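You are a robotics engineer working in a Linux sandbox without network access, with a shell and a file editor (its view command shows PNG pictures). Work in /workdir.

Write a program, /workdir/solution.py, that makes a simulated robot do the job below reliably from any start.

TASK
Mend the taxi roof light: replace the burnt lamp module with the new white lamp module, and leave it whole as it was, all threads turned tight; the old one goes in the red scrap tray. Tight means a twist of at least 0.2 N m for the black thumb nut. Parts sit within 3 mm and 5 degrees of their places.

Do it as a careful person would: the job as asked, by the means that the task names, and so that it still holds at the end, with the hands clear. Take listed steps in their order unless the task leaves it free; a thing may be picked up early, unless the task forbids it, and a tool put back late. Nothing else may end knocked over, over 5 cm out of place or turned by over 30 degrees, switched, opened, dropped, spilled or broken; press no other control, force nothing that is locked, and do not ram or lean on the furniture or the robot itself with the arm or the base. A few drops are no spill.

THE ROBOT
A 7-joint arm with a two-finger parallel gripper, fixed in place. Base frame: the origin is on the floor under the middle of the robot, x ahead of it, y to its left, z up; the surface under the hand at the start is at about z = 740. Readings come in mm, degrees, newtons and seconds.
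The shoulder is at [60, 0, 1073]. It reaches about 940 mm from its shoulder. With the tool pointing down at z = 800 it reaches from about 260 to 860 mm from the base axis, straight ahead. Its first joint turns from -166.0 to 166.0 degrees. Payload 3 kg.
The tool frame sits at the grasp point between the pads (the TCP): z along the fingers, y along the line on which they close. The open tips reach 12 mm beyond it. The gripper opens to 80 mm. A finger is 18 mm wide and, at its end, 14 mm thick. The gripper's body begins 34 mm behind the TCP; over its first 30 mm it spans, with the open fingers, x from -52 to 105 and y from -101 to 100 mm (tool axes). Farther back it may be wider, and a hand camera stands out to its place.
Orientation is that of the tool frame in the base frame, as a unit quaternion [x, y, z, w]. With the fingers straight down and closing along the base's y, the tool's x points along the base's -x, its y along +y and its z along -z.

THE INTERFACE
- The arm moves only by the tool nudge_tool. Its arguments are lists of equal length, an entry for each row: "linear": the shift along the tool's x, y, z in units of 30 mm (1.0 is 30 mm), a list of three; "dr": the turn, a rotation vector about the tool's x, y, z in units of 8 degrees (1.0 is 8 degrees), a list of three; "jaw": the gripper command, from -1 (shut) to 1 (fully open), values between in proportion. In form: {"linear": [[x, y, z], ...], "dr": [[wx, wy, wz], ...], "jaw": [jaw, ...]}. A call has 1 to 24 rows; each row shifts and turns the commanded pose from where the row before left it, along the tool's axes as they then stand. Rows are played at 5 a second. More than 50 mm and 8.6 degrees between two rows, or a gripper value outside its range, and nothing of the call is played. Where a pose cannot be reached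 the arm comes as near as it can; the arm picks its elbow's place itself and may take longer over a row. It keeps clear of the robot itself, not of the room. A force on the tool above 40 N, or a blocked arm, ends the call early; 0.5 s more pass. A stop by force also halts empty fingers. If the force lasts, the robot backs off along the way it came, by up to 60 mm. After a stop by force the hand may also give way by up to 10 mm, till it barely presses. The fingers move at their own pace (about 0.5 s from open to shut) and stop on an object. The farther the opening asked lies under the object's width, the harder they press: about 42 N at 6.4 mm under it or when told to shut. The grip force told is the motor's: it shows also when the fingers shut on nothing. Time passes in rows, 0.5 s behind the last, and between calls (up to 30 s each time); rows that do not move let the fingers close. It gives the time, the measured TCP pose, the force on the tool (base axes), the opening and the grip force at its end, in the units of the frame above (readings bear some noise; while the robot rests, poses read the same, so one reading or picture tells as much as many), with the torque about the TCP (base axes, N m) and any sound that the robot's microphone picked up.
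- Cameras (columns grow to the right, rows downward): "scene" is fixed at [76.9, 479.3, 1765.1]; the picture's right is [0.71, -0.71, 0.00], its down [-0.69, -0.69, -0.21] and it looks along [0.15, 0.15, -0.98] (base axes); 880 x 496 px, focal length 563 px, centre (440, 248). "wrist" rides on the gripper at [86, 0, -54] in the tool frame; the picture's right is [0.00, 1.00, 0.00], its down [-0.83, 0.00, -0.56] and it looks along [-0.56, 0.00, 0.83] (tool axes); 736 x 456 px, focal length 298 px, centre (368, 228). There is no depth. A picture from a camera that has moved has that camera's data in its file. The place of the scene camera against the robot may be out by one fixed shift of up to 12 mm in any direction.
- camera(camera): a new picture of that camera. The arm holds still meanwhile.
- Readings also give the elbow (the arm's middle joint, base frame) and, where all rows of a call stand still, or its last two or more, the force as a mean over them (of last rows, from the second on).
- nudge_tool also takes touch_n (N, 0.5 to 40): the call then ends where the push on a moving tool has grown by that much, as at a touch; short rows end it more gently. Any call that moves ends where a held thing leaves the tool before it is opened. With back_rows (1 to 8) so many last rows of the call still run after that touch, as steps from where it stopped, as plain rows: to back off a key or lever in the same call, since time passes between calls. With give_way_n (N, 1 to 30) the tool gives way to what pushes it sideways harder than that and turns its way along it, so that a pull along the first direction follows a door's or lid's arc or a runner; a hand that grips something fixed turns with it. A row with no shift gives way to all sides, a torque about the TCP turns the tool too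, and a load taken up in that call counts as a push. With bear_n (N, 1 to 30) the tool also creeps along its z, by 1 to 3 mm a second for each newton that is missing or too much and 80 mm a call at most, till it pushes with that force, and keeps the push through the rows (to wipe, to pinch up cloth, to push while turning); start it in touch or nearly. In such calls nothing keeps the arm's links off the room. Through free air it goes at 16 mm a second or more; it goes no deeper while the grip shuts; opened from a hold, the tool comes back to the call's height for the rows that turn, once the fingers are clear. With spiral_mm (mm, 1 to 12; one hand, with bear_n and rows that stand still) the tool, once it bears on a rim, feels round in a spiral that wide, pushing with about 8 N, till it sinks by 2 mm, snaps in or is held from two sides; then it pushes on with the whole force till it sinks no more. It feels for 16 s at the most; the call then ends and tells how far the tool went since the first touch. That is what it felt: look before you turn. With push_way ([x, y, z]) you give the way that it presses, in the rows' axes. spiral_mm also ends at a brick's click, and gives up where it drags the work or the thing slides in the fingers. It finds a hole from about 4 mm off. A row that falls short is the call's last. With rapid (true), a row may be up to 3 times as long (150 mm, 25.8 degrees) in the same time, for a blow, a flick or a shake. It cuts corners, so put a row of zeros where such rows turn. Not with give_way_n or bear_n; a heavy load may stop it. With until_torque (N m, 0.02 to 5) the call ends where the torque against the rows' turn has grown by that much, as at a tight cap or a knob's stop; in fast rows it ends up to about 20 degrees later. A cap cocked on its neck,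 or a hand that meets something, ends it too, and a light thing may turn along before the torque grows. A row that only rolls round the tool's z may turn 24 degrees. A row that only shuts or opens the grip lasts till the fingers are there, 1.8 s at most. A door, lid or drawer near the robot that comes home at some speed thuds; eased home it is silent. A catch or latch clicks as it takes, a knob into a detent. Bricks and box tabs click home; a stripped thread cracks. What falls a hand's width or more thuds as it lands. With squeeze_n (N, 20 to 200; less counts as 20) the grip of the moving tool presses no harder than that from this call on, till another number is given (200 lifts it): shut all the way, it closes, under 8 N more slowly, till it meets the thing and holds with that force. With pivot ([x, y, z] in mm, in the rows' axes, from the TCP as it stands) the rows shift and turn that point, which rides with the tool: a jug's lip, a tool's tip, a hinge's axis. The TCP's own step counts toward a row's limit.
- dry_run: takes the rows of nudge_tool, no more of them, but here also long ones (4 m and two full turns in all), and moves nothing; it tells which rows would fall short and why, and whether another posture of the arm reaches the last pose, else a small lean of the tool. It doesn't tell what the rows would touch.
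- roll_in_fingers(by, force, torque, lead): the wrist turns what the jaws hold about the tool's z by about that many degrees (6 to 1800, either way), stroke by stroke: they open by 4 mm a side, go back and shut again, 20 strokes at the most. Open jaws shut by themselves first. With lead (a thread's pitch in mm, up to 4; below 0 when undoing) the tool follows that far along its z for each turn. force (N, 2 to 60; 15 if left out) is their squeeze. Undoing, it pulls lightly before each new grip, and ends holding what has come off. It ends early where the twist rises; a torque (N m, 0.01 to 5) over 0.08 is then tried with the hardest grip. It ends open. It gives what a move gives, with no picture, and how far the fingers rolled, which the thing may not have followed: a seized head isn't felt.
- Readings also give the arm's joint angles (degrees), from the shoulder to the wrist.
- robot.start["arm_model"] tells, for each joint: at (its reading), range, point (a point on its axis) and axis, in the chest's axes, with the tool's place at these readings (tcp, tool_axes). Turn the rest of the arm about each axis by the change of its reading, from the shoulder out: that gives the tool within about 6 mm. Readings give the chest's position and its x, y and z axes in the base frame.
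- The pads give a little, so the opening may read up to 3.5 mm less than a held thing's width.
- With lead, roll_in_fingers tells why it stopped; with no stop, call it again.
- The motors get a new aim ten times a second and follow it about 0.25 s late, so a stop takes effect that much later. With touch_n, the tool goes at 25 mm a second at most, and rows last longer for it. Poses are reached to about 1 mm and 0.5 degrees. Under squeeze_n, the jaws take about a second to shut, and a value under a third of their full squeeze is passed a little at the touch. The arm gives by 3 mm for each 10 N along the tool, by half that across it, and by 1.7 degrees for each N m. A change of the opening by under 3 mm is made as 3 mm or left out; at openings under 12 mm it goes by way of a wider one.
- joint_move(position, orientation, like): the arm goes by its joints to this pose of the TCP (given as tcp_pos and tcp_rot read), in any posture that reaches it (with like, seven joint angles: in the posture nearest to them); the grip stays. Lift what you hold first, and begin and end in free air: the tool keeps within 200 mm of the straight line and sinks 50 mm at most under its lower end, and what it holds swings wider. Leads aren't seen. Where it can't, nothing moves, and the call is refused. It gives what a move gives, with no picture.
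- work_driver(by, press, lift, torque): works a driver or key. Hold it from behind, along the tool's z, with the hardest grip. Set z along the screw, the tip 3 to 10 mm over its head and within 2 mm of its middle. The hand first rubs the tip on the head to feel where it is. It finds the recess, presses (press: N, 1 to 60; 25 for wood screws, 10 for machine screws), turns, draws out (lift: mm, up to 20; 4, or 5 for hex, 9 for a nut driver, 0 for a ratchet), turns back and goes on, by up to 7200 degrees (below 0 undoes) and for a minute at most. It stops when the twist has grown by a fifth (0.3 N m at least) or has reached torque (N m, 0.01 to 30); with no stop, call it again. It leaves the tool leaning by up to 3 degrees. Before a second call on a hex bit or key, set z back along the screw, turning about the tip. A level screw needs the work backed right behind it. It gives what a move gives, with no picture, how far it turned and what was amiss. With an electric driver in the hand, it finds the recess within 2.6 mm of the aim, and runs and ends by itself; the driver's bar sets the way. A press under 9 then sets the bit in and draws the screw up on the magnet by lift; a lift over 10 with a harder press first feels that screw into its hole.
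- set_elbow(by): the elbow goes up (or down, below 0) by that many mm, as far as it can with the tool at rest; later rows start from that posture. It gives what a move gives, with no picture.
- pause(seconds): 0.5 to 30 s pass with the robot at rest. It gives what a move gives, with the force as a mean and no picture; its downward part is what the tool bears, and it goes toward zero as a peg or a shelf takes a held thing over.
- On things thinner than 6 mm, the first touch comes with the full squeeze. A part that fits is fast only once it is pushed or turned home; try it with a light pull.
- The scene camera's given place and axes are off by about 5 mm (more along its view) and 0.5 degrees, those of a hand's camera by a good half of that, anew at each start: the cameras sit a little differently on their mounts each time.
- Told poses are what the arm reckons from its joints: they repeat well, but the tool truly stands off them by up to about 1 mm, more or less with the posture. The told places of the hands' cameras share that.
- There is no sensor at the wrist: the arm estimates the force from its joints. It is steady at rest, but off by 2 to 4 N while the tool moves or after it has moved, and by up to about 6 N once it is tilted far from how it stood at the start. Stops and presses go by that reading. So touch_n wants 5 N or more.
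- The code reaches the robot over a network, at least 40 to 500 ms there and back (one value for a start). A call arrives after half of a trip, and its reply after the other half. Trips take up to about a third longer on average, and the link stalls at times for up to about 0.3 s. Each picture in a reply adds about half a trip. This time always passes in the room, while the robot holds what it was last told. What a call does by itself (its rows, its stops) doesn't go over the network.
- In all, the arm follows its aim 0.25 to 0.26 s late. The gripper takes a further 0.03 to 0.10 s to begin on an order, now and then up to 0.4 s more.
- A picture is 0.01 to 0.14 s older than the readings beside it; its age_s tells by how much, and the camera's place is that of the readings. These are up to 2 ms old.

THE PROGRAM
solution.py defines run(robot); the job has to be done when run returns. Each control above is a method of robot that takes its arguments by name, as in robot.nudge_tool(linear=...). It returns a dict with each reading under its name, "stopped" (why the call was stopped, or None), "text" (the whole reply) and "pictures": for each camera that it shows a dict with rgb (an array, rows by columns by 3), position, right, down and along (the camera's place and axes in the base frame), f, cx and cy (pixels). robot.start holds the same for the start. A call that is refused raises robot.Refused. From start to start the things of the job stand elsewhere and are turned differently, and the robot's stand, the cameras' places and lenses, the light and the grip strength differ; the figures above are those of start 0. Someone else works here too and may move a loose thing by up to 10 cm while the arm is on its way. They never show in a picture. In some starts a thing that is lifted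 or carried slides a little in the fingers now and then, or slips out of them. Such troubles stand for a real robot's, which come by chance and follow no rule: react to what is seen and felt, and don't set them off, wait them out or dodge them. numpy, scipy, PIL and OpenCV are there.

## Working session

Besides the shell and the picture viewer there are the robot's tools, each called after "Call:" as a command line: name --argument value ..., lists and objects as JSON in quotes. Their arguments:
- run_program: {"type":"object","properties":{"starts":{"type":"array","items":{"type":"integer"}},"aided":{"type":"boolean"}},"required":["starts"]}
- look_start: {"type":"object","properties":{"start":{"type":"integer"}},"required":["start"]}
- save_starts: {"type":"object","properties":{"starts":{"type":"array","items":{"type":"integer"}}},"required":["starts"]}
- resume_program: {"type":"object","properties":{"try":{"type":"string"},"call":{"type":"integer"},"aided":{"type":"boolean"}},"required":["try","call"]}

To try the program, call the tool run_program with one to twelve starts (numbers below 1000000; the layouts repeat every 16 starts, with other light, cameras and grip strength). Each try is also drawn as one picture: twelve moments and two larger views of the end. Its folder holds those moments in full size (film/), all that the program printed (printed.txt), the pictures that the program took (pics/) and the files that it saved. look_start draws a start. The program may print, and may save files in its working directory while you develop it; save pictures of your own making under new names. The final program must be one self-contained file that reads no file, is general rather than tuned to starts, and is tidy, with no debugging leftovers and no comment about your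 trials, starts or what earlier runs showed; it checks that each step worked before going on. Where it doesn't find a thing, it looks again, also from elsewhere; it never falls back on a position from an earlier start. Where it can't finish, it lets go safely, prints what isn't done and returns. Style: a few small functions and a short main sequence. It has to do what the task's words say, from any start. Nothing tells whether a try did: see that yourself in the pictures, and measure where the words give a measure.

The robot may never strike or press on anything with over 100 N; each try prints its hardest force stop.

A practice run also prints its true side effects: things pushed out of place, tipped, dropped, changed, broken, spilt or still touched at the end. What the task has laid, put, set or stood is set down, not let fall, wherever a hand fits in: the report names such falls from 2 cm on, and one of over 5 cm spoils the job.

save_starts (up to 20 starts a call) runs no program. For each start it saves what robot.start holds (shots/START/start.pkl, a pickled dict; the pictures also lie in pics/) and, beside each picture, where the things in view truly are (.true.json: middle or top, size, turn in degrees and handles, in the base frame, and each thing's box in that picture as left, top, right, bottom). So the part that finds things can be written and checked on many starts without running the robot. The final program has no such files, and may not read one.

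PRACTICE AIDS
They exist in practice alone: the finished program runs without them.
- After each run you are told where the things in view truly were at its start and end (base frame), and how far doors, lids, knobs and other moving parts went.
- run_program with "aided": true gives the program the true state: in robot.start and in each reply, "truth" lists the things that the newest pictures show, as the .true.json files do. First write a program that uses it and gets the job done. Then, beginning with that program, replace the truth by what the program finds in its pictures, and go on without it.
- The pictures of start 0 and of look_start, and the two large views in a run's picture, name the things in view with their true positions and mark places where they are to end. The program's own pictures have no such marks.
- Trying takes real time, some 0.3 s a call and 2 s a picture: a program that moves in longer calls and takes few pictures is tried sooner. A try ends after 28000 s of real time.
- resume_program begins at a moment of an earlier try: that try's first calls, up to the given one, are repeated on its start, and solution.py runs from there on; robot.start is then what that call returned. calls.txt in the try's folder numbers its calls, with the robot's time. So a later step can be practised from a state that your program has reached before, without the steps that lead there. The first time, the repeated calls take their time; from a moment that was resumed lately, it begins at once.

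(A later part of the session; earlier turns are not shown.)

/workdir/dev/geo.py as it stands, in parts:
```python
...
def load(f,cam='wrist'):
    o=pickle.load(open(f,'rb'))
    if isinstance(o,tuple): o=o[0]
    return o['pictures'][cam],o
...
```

View /workdir/dev/m.png

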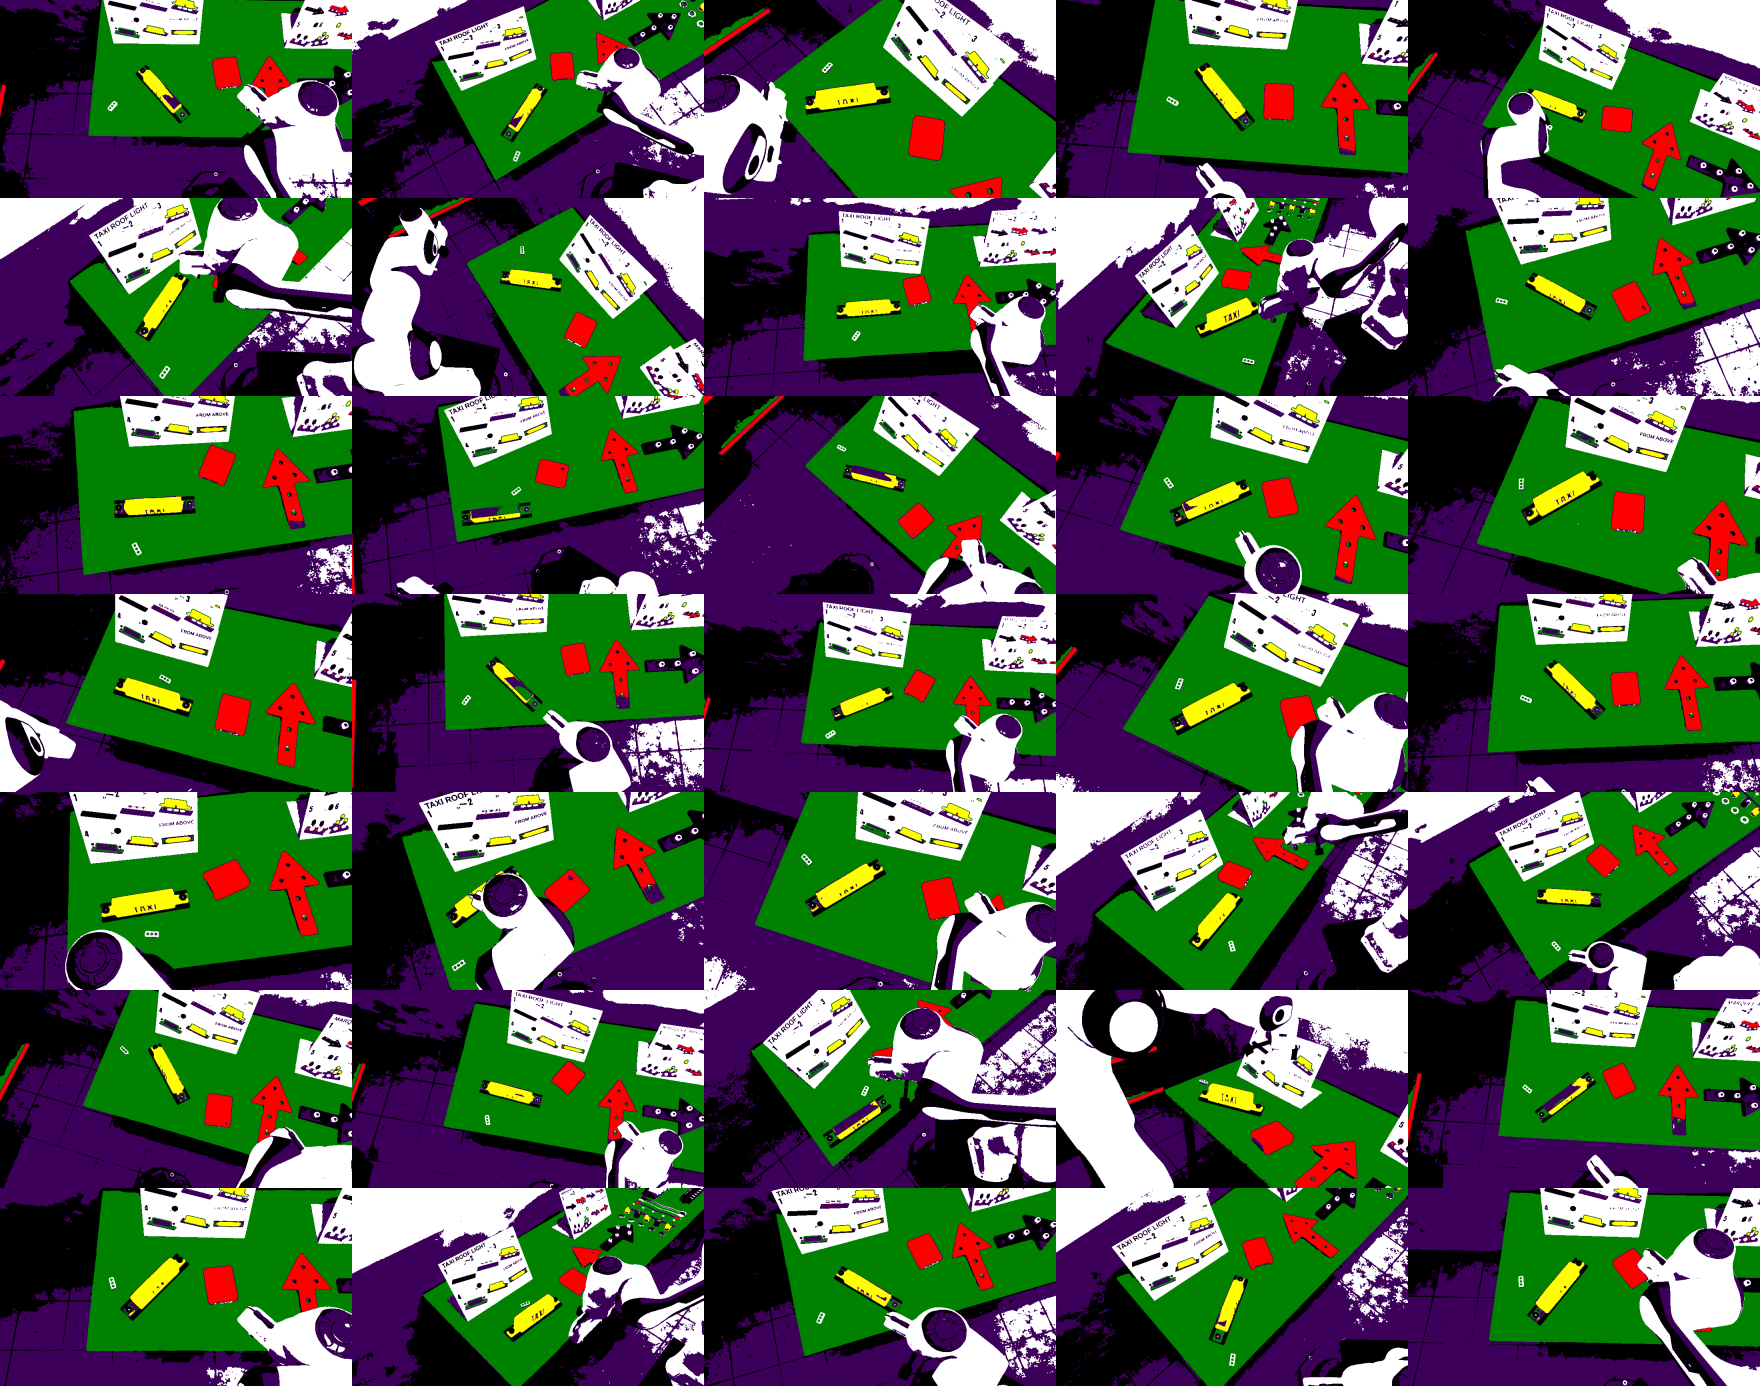

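```bash
cd /workdir; cat > dev/p1.py <<'E'
"""Mend the taxi roof light: open it, swap the burnt lamp module, close it tight again.

Lengths are in mm and angles in degrees. Poses are 4x4 matrices in the robot's base frame;
a thing's origin is the middle of its foot, with x along its length.
"""
import itertools

import cv2
import numpy as np
from scipy import ndimage
from scipy.optimize import least_squares, minimize
from scipy.spatial import ConvexHull
from scipy.spatial.transform import Rotation

TABLE = 740.0
DECK = 14.0                      # top of the light's base plate
TAB = 5.0                        # thickness of the hood's tabs
STUDS = (-138.0, 138.0)          # places along the base
SOCKETS = (-64.0, 0.0, 64.0)


class Trouble(Exception):
    """A step of the job could not be done."""


# ---------------------------------------------------------------- poses

def pose(x=0.0, y=0.0, z=0.0, yaw=0.0, pitch=0.0, roll=0.0):
    matrix = np.eye(4)
    matrix[:3, :3] = Rotation.from_euler("ZYX", [yaw, pitch, roll], degrees=True).as_matrix()
    matrix[:3, 3] = x, y, z
    return matrix


def tool_pose(point, yaw, lean=0.0):
    """Fingers down, camera toward `yaw`; a positive lean raises the camera."""
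    return pose(*point, yaw, -lean, 180.0)


def shifted(matrix, x=0.0, y=0.0, z=0.0):
    return pose(x, y, z) @ matrix


def apply(matrix, points):
    return np.asarray(points) @ matrix[:3, :3].T + matrix[:3, 3]


def place_of(matrix):
    return matrix[:3, 3]


def yaw_of(matrix):
    return np.degrees(np.arctan2(matrix[1, 0], matrix[0, 0]))


def tilt_of(matrix):
    return np.degrees(np.arccos(np.clip(matrix[2, 2], -1, 1)))


def turn_of(matrix):
    return Rotation.from_matrix(matrix[:3, :3]).as_rotvec(degrees=True)


def relative(a, b):
    """Pose b in the frame of pose a."""
    return np.linalg.solve(a, b)


def apart(a, b):
    """Distance and angle between two poses."""
    step = relative(a, b)
    return np.linalg.norm(place_of(step)), np.linalg.norm(turn_of(step))


def wrap(angle, period=360.0):
    return (angle + period / 2) % period - period / 2


# ---------------------------------------------------------------- shapes of the parts

def rectangle(length, width, z, x=0.0, y=0.0):
    return np.array([[x + i * length / 2, y + j * width / 2, z]
                     for i, j in ((1, 1), (-1, 1), (-1, -1), (1, -1), (1, 1))])


def circle(radius, z, x=0.0, sides=16):
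    angles = np.radians(np.linspace(0, 360, sides + 1))
    return np.column_stack([x + radius * np.cos(angles), radius * np.sin(angles), z + 0 * angles])


def block(length, width, bottom, top, x=0.0, y=0.0, fillet=0.0):
    core = np.vstack([rectangle(length - 2 * fillet, width - 2 * fillet, z, x, y)
                      for z in (bottom + fillet, top - fillet)])
    ball = [np.array(d) / np.linalg.norm(d) for d in itertools.product((-1, 0, 1), repeat=3) if any(d)]
    return np.vstack([core + fillet * d for d in ball])


def turned(profile, x=0.0, sides=16):
    return np.vstack([circle(radius, z, x, sides) for radius, z in profile])


def faces_of(solid):
    return np.unique(ConvexHull(solid).equations.round(5), axis=0)


def edges_of(solid):
    """Both ends of each edge of a convex solid, and the normals of the two faces that meet there."""
    hull = ConvexHull(solid)
    normals = hull.equations[:, :3]
    for face, neighbours in enumerate(hull.neighbors):
        for k, other in enumerate(neighbours):
            if other > face and normals[face] @ normals[other] < 0.999:
                yield *solid[np.delete(hull.simplices[face], k)], normals[face], normals[other]


class Shape:
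    """Convex solids, lines seen on their tops, and screens (solids that may hide some of it)."""

    def __init__(self, solids, lines=(), screens=(), spacing=2.0):
        self.solids = [faces_of(solid) for solid in [*solids, *screens]]
        points = np.vstack([*solids, *lines])
        self.corners = points[ConvexHull(points, qhull_options="QJ").vertices]
        edges = [edge for solid in solids for edge in edges_of(solid)]
        edges += [(a, b, (0, 0, 1), (0, 0, -1)) for line in lines for a, b in zip(line, line[1:])]
        samples = []
        for a, b, left, right in edges:
            length = np.linalg.norm(b - a)
            count = int(np.ceil(length / spacing))
            samples += [(a + (b - a) * (k + 0.5) / count, (b - a) / length, left, right) for k in range(count)]
        self.points, self.tangents, self.left, self.right = np.array(samples).transpose(1, 0, 2)

    def hides(self, points, eye):
        hidden = np.zeros(len(points), bool)
        for faces in self.solids:
            start = points @ faces[:, :3].T + faces[:, 3] + 0.05
            rate = (eye - points) @ faces[:, :3].T + 1e-9
            enter = np.where(rate < 0, -start / rate, 0).max(axis=1)
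            leave = np.where(rate > 0, -start / rate, 1).min(axis=1)
            hidden |= enter < leave
        return hidden

    def outline(self, eye):
        """Which edge samples are on the visible outline, seen from `eye`."""
        sight = eye - self.points
        shown = np.flatnonzero((sight * self.left).sum(axis=1) * (sight * self.right).sum(axis=1) < 0)
        return shown[~self.hides(self.points[shown], eye)]

    def distance(self, points):
        return min((points @ faces[:, :3].T + faces[:, 3]).max(axis=1).min() for faces in self.solids)


def fingers(opening):
    """Two solids that enclose the fingers, in the tool frame."""
    return [np.vstack([rectangle(width, thick, z, y=side * (opening + thick) / 2)
                       for width, thick, z in ((19, 15, 12), (21, 19, -8), (24, 29, -34))]) for side in (-1, 1)]
E
cat > dev/p3.py <<'E'


# ---------------------------------------------------------------- seeing

class View:
    """A picture with its camera. Wrist pictures also know the tool's pose and where the fingers are."""

    def __init__(self, picture, mount=np.eye(4), tool=None, opening=None):
        self.image = cv2.GaussianBlur(picture["rgb"].astype(np.float32), (0, 0), 0.7) + 1
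        self.told = np.eye(4)
        self.told[:3] = np.column_stack([picture[key] for key in ("right", "down", "along", "position")])
        self.camera = self.told @ mount
        self.focal, self.centre = picture["f"], np.array([picture["cx"], picture["cy"]]) - 0.5
        self.tool = tool
        self.fingers = None if tool is None else Shape(fingers(opening - 4), spacing=100)

    def project(self, points):
        local = apply(np.linalg.inv(self.camera), points)
        return (self.centre + self.focal * local[..., :2] / np.maximum(local[..., 2:], 1.0))

    def at_height(self, pixel, z):
        ray = self.camera[:3, :3] @ [*(pixel - self.centre) / self.focal, 1]
        return place_of(self.camera) + ray * (z - self.camera[2, 3]) / min(ray[2], -0.01)

    def inside(self, pixels, border=4):
        return ((pixels > border) & (pixels < np.array(self.image.shape[1::-1]) - border)).all(axis=-1)


def match_edges(view, shape, at, search):
    """For each visible outline sample: the point, its normal in the picture, the nearest strong
    picture edge along that normal, and whether there was one."""
    eye = place_of(view.camera)
    shown = shape.outline(apply(np.linalg.inv(at), eye))
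    shown = shown[view.inside(view.project(apply(at, shape.points[shown])))]
    if view.fingers:
        in_tool = apply(relative(view.tool, at), shape.points[shown])
        shown = shown[~view.fingers.hides(in_tool, apply(np.linalg.inv(view.tool), eye))]
    points = shape.points[shown]
    pixels = view.project(apply(at, points))
    along = view.project(apply(at, points + 0.1 * shape.tangents[shown])) - pixels
    normals = along[:, ::-1] * (1, -1) / (np.linalg.norm(along, axis=1, keepdims=True) + 1e-9)
    steps = np.arange(-search - 1, search + 1.1, 0.5)
    grid = pixels[:, None] + steps[:, None] * normals[:, None]
    profile = np.stack([ndimage.map_coordinates(view.image[..., k], grid.T[::-1], order=1, mode="nearest").T
                        for k in range(3)], axis=-1)
    slope = np.linalg.norm(profile[:, 2:] - profile[:, :-2], axis=-1)
    before, here, after = slope[:, :-2], slope[:, 1:-1], slope[:, 2:]
    peaks = (here >= before) & (here > after) & (here > 4)
    best = (peaks * np.sqrt(here) * np.exp(-(steps[2:-2] / search) ** 2)).argmax(axis=1)
    pick = np.arange(len(points)), best
    offset = steps[2:-2][best] + 0.25 * (after - before)[pick] / np.maximum((2 * here - before - after)[pick], 1e-3)
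    return points, normals, pixels + offset[:, None] * normals, peaks[pick]


def fit(shape, guess, views, freedom, searches=(8, 5, 3, 2), mount_freedom=None):
    """Refine a pose till the shape's outline lies on the pictures' edges.

    `freedom` is the expected error in x, y, z, yaw, pitch and roll; with `mount_freedom` the camera's
    seat on the hand is fitted too. Returns the pose and the share of the outline that was confirmed."""
    def posed(change):
        if mount_freedom:
            for view in views:
                view.camera = view.told @ pose(*change[6:] * mount_freedom)
        x, y, z, yaw, pitch, roll = change[:6] * freedom
        return pose(*place_of(guess) + (x, y, z), yaw) @ shifted(guess, *-place_of(guess)) @ pose(0, 0, 0, 0, pitch, roll)

    def misses(change):
        at = posed(change)
        return np.concatenate([((view.project(apply(at, points)) - edge) * normals).sum(axis=1)[found]
                               for view, (points, normals, edge, found) in zip(views, matches)])

    change = np.zeros(12 if mount_freedom else 6)
    for search in searches:
        matches = [match_edges(view, shape, posed(change), search) for view in views]
        for _ in range(3):
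            weights = 1 / np.hypot(1, 4 * misses(change) / search)
            change = least_squares(lambda c: np.concatenate([weights * misses(c), c]), change, method="lm").x
    samples = sum(len(match[0]) for match in matches)
    return posed(change), np.sum(abs(misses(change)) < 1.0) / max(samples, 12)
E
cat > dev/vt.py <<'E'
import sys,pickle; sys.path.insert(0,'/workdir/dev')
np.set_printoptions(precision=2,suppress=True,linewidth=200)
def oldview(f,mount=np.eye(4),opening=36):
    o,p,q=pickle.load(open(f'/workdir/runs/{f}.pkl','rb')); T=np.eye(4); T[:3,:3]=Rotation.from_quat(q).as_matrix(); T[:3,3]=p
    return View(o['pictures']['wrist'],mount,T,opening)
def draw(view,items,size=(480,360),pad=12):
    P=[]
    for sh,at in items:
        pts,n,e,f=match_edges(view,sh,at,2); px=view.project(apply(at,pts)); P.append((px,f&(np.linalg.norm(px-e,axis=1)<1)))
    allp=np.vstack([p[0] for p in P])
    if len(allp)==0: allp=np.array([[0,0],[736,456]])
    lo=allp.min(0)-pad; hi=allp.max(0)+pad; s=min(size[0]/(hi-lo)[0],size[1]/(hi-lo)[1]); o=np.array(size)/2-s*(lo+hi)/2
    im=cv2.warpAffine(view.image[:,:,::-1].clip(0,255).astype(np.uint8),np.array([[s,0,o[0]],[0,s,o[1]]]),size,flags=cv2.INTER_CUBIC)
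    for px,ok in P:
        for p,k in zip(px*s+o,ok): cv2.circle(im,(int(p[0]*8),int(p[1]*8)),8,(0,255,0) if k else (255,0,255),-1,cv2.LINE_AA,3)
    return im
def sheet(ims,cols,f='/workdir/dev/m.png'):
    ims=list(ims)
    while len(ims)%cols: ims.append(ims[0]*0)
    cv2.imwrite(f,np.vstack([np.hstack(ims[k:k+cols]) for k in range(0,len(ims),cols)]))
def six(T): return np.r_[T[:3,3],Rotation.from_matrix(T[:3,:3]).as_euler('ZYX',degrees=True)]
def dims(make,d,obs,free):
    d=np.array(d,float)
    for it in range(4):
        sh=make(*d); rows=[]
        for k,(at,views) in enumerate(obs):
            at,q=fit(sh,at,views,free); obs[k]=(at,views)
        def cost(d):
            sh=make(*d); c=0;n=0
            for at,views in obs:
                for v in views:
                    pts,nn,e,f=match_edges(v,sh,at,2.5); r=((v.project(apply(at,pts))-e)*nn).sum(1); r[~f]=2
                    c+=np.log1p((r/0.5)**2).sum(); n+=len(r)
            return c/n
        for j in range(len(d)):
            st=np.array([-3,-2,-1,0,1,2,3])*0.3/(1+it); cs=[cost(d+np.eye(len(d))[j]*s) for s in st]; d[j]+=st[np.argmin(cs)]
    print('dims',d,min(cs),q); return make(*d)
E
cat > dev/t1.py <<'E'
def mod(L,W,H,fl,r,zl,sp): return Shape([block(L,W,0,H,fillet=max(fl,0.05))],[circle(r,zl,x) for x in (-sp,0,sp)])
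def base(L,W,fl,hl,hw,hz,sr):
    st=[turned([(sr,14),(sr,30.7),(1.7,32)],x) for x in STUDS]
    U=[np.array([[x+s*16,-hw,hz],[x+s*hl,-hw,hz],[x+s*hl,hw,hz],[x+s*16,hw,hz]]) for x in SOCKETS for s in (-1,1)]
    return Shape([block(L,W,0,14,fillet=fl),*st],U,[block(46,18,14,27,x) for x in SOCKETS],spacing=3)
V=[oldview('006_start6/'+n,opening=80) for n in ('in0','in1','in2','in3')]+[oldview('007_start6/top0')]
d=[320,70,3,26.3,12.3,19,3]
B,q=fit(base(*d),pose(234.7,590,740,4.4),V,(10,10,0.01,5,0,0),(12,8,5,3,2,2),(3,3,3,.5,.5,.5)); mount=relative(V[0].told,V[0].camera); print(six(B),q,six(mount))
obs=[(B,V)]; sb=dims(base,d,obs,(10,10,0.01,5,0,0))
B,q=fit(sb,obs[0][0],V,(10,10,0.01,5,0,0),(12,8,5,3,2,2),(3,3,3,.5,.5,.5)); mount=relative(V[0].told,V[0].camera); print(six(B),q,six(mount))
H=oldview('007_start6/hole',mount,80)
obs=[(B@pose(x,0,14),V) for x in (-64,64)]+[(pose(147,758,740,-75),[H])]
sm=dims(mod,[46,18,13,1.5,5,13.2,14],obs,(5,5,0.01,5,0,0)); print([six(relative(B,o[0])) for o in obs[:2]])
def hood(L,W0,W1,TL,TW,r):
    return Shape([np.vstack([rectangle(L,W0,0),rectangle(L,W1,70)]),block(TL,TW,0,5)],[circle(r,5,x) for x in STUDS],spacing=3)
oh=[(pose(330,724,740,-17),[H,V[0],V[2]]),(pose(234.4,590,754,4.6),[oldview('006_start6/lift97',mount,27),oldview('006_start6/held97',mount,27),oldview('006_start6/hood0',mount,80)])]
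shd=dims(hood,[208,58,38,312,36,3.4],oh,(5,5,0.01,5,0,0))
sheet([draw(V[2],[(sb,B)]),draw(V[4],[(sb,B)]),draw(V[1],[(sm,obs[0][0])]),draw(V[2],[(sm,obs[1][0])]),draw(H,[(sm,obs[2][0])]),draw(H,[(shd,oh[0][0])]),draw(V[0],[(shd,oh[0][0])]),draw(oh[1][1][1],[(shd,oh[1][0])])],3)
E
cat dev/p1.py dev/p3.py dev/vt.py dev/t1.py > dev/run.py; time python3 dev/run.py
```

```text
[234.43 589.43 740.     4.57   0.     0.  ] 0.9585382993675334 [-2.13  0.62  4.79 -0.14 -0.1   0.07]
dims [319.62  70.     3.    26.45  12.45  18.7    2.85] 0.3228277428209931 0.9690794096978215
[234.48 589.36 740.01   4.57   0.     0.  ] 0.9761068165846802 [-2.22  0.6   4.79 -0.13 -0.1   0.09]
dims [46.72 18.38 14.77  1.7   3.12 11.32 12.12] 0.8259377058819043 1.0
[array([-63.57,   0.02,  14.  ,   0.  ,   0.  ,   0.  ]), array([64.71,  0.02, 14.  ,  0.07,  0.  ,  0.  ])]
dims [209.45  57.55  37.92 311.55  36.     3.7 ] 0.4948081887937737 0.9566265060240964
real	0m12.477s
user	0m12.399s
sys	0m0.184s
```

View /workdir/dev/m.png

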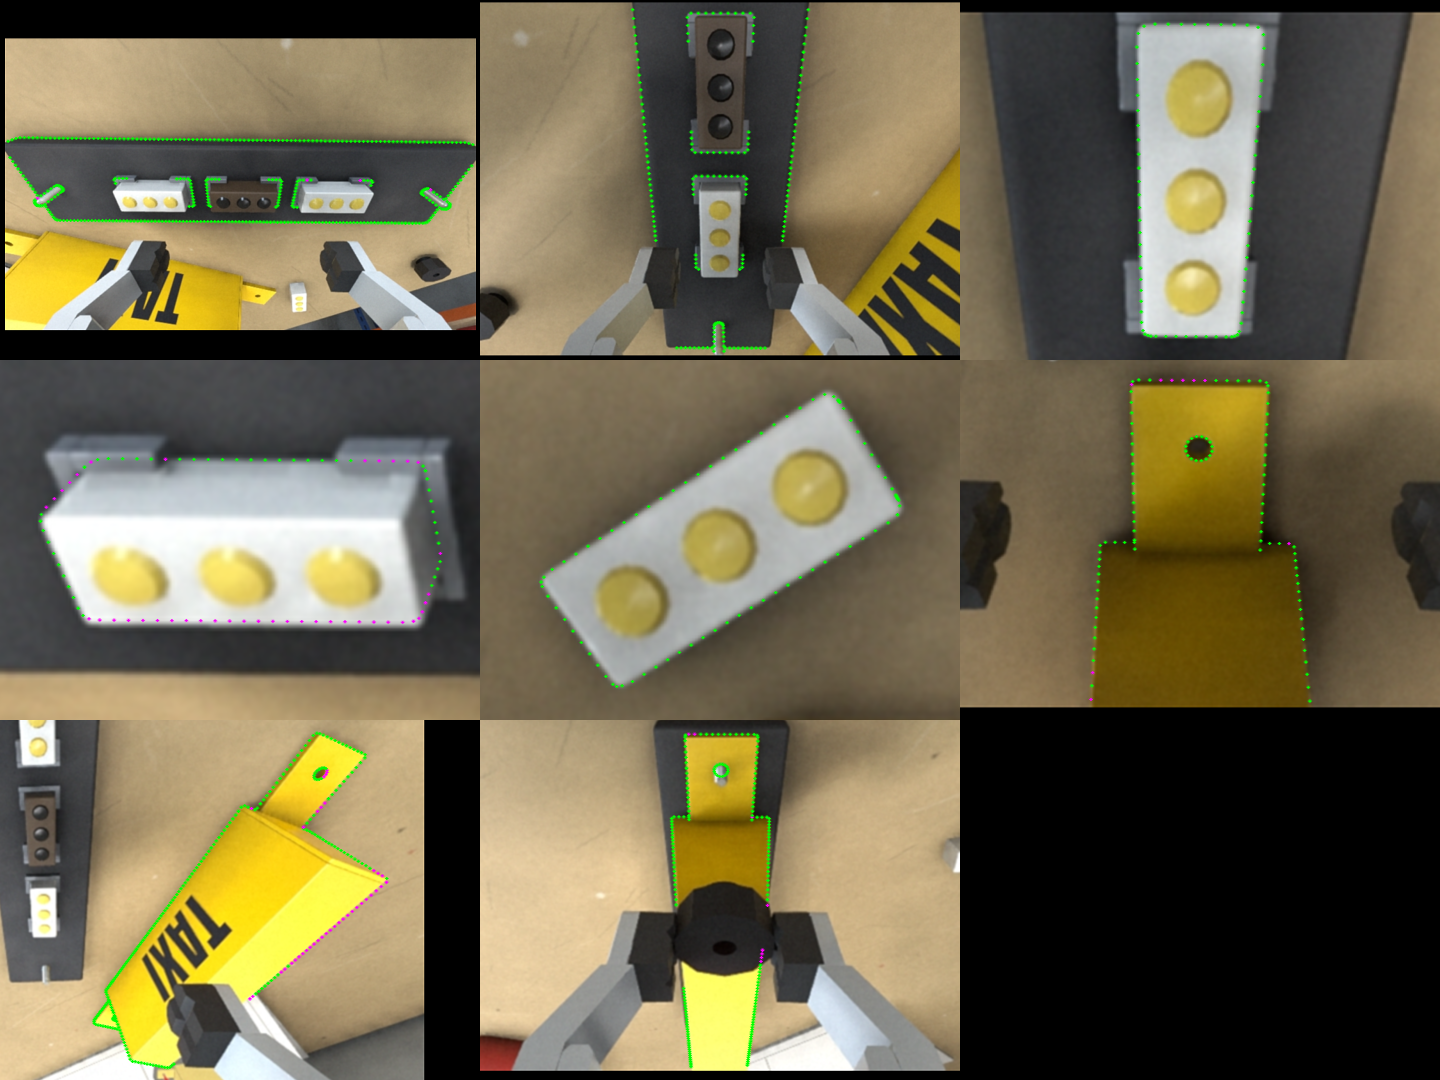

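```bash
cd /workdir; ls; ls dev runs; cat dev/p1.py
```

```text
dev
pics
runs
shots
solution.py
start0
dev:
a.py
col.py
e1.py
e2.py
e3.py
e4.py
e5.py
e6.py
e7.py
e8.py
geo.py
lib0.py
m.png
mont.py
mp.py
p1.py
p3.py
run.py
sc0.png
sc1.png
sc2.png
sc3.png
t1.py
vt.py
wr0.png
wr1.png
wr2.png
wr3.png

runs:
002_start0
003_start0
004_start0
005_start0
006_start6
007_start6
008_start6
009_start6
"""Mend the taxi roof light: open it, swap the burnt lamp module, close it tight again.

Lengths are in mm and angles in degrees. Poses are 4x4 matrices in the robot's base frame;
a thing's origin is the middle of its foot, with x along its length.
"""
import itertools

import cv2
import numpy as np
from scipy import ndimage
from scipy.optimize import least_squares, minimize
from scipy.spatial import ConvexHull
from scipy.spatial.transform import Rotation

TABLE = 740.0
DECK = 14.0                      # top of the light's base plate
TAB = 5.0                        # thickness of the hood's tabs
STUDS = (-138.0, 138.0)          # places along the base
SOCKETS = (-64.0, 0.0, 64.0)


class Trouble(Exception):
    """A step of the job could not be done."""


# ---------------------------------------------------------------- poses

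def pose(x=0.0, y=0.0, z=0.0, yaw=0.0, pitch=0.0, roll=0.0):
    matrix = np.eye(4)
    matrix[:3, :3] = Rotation.from_euler("ZYX", [yaw, pitch, roll], degrees=True).as_matrix()
    matrix[:3, 3] = x, y, z
    return matrix


def tool_pose(point, yaw, lean=0.0):
    """Fingers down, camera toward `yaw`; a positive lean raises the camera."""
    return pose(*point, yaw, -lean, 180.0)


def shifted(matrix, x=0.0, y=0.0, z=0.0):
    return pose(x, y, z) @ matrix


def apply(matrix, points):
    return np.asarray(points) @ matrix[:3, :3].T + matrix[:3, 3]


def place_of(matrix):
    return matrix[:3, 3]


def yaw_of(matrix):
    return np.degrees(np.arctan2(matrix[1, 0], matrix[0, 0]))


def tilt_of(matrix):
    return np.degrees(np.arccos(np.clip(matrix[2, 2], -1, 1)))


def turn_of(matrix):
    return Rotation.from_matrix(matrix[:3, :3]).as_rotvec(degrees=True)


def relative(a, b):
    """Pose b in the frame of pose a."""
    return np.linalg.solve(a, b)


def apart(a, b):
    """Distance and angle between two poses."""
    step = relative(a, b)
    return np.linalg.norm(place_of(step)), np.linalg.norm(turn_of(step))


def wrap(angle, period=360.0):
    return (angle + period / 2) % period - period / 2


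# ---------------------------------------------------------------- shapes of the parts

def rectangle(length, width, z, x=0.0, y=0.0):
    return np.array([[x + i * length / 2, y + j * width / 2, z]
                     for i, j in ((1, 1), (-1, 1), (-1, -1), (1, -1), (1, 1))])


def circle(radius, z, x=0.0, sides=16):
    angles = np.radians(np.linspace(0, 360, sides + 1))
    return np.column_stack([x + radius * np.cos(angles), radius * np.sin(angles), z + 0 * angles])


def block(length, width, bottom, top, x=0.0, y=0.0, fillet=0.0):
    core = np.vstack([rectangle(length - 2 * fillet, width - 2 * fillet, z, x, y)
                      for z in (bottom + fillet, top - fillet)])
    ball = [np.array(d) / np.linalg.norm(d) for d in itertools.product((-1, 0, 1), repeat=3) if any(d)]
    return np.vstack([core + fillet * d for d in ball])


def turned(profile, x=0.0, sides=16):
    return np.vstack([circle(radius, z, x, sides) for radius, z in profile])


def faces_of(solid):
    return np.unique(ConvexHull(solid).equations.round(5), axis=0)


def edges_of(solid):
    """Both ends of each edge of a convex solid, and the normals of the two faces that meet there."""
    hull = ConvexHull(solid)
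    normals = hull.equations[:, :3]
    for face, neighbours in enumerate(hull.neighbors):
        for k, other in enumerate(neighbours):
            if other > face and normals[face] @ normals[other] < 0.999:
                yield *solid[np.delete(hull.simplices[face], k)], normals[face], normals[other]


class Shape:
    """Convex solids, lines seen on their tops, and screens (solids that may hide some of it)."""

    def __init__(self, solids, lines=(), screens=(), spacing=2.0):
        self.solids = [faces_of(solid) for solid in [*solids, *screens]]
        points = np.vstack([*solids, *lines])
        self.corners = points[ConvexHull(points, qhull_options="QJ").vertices]
        edges = [edge for solid in solids for edge in edges_of(solid)]
        edges += [(a, b, (0, 0, 1), (0, 0, -1)) for line in lines for a, b in zip(line, line[1:])]
        samples = []
        for a, b, left, right in edges:
            length = np.linalg.norm(b - a)
            count = int(np.ceil(length / spacing))
            samples += [(a + (b - a) * (k + 0.5) / count, (b - a) / length, left, right) for k in range(count)]
        self.points, self.tangents, self.left, self.right = np.array(samples).transpose(1, 0, 2)

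    def hides(self, points, eye):
        hidden = np.zeros(len(points), bool)
        for faces in self.solids:
            start = points @ faces[:, :3].T + faces[:, 3] + 0.05
            rate = (eye - points) @ faces[:, :3].T + 1e-9
            enter = np.where(rate < 0, -start / rate, 0).max(axis=1)
            leave = np.where(rate > 0, -start / rate, 1).min(axis=1)
            hidden |= enter < leave
        return hidden

    def outline(self, eye):
        """Which edge samples are on the visible outline, seen from `eye`."""
        sight = eye - self.points
        shown = np.flatnonzero((sight * self.left).sum(axis=1) * (sight * self.right).sum(axis=1) < 0)
        return shown[~self.hides(self.points[shown], eye)]

    def distance(self, points):
        return min((points @ faces[:, :3].T + faces[:, 3]).max(axis=1).min() for faces in self.solids)


def fingers(opening):
    """Two solids that enclose the fingers, in the tool frame."""
    return [np.vstack([rectangle(width, thick, z, y=side * (opening + thick) / 2)
                       for width, thick, z in ((19, 15, 12), (21, 19, -8), (24, 29, -34))]) for side in (-1, 1)]
```

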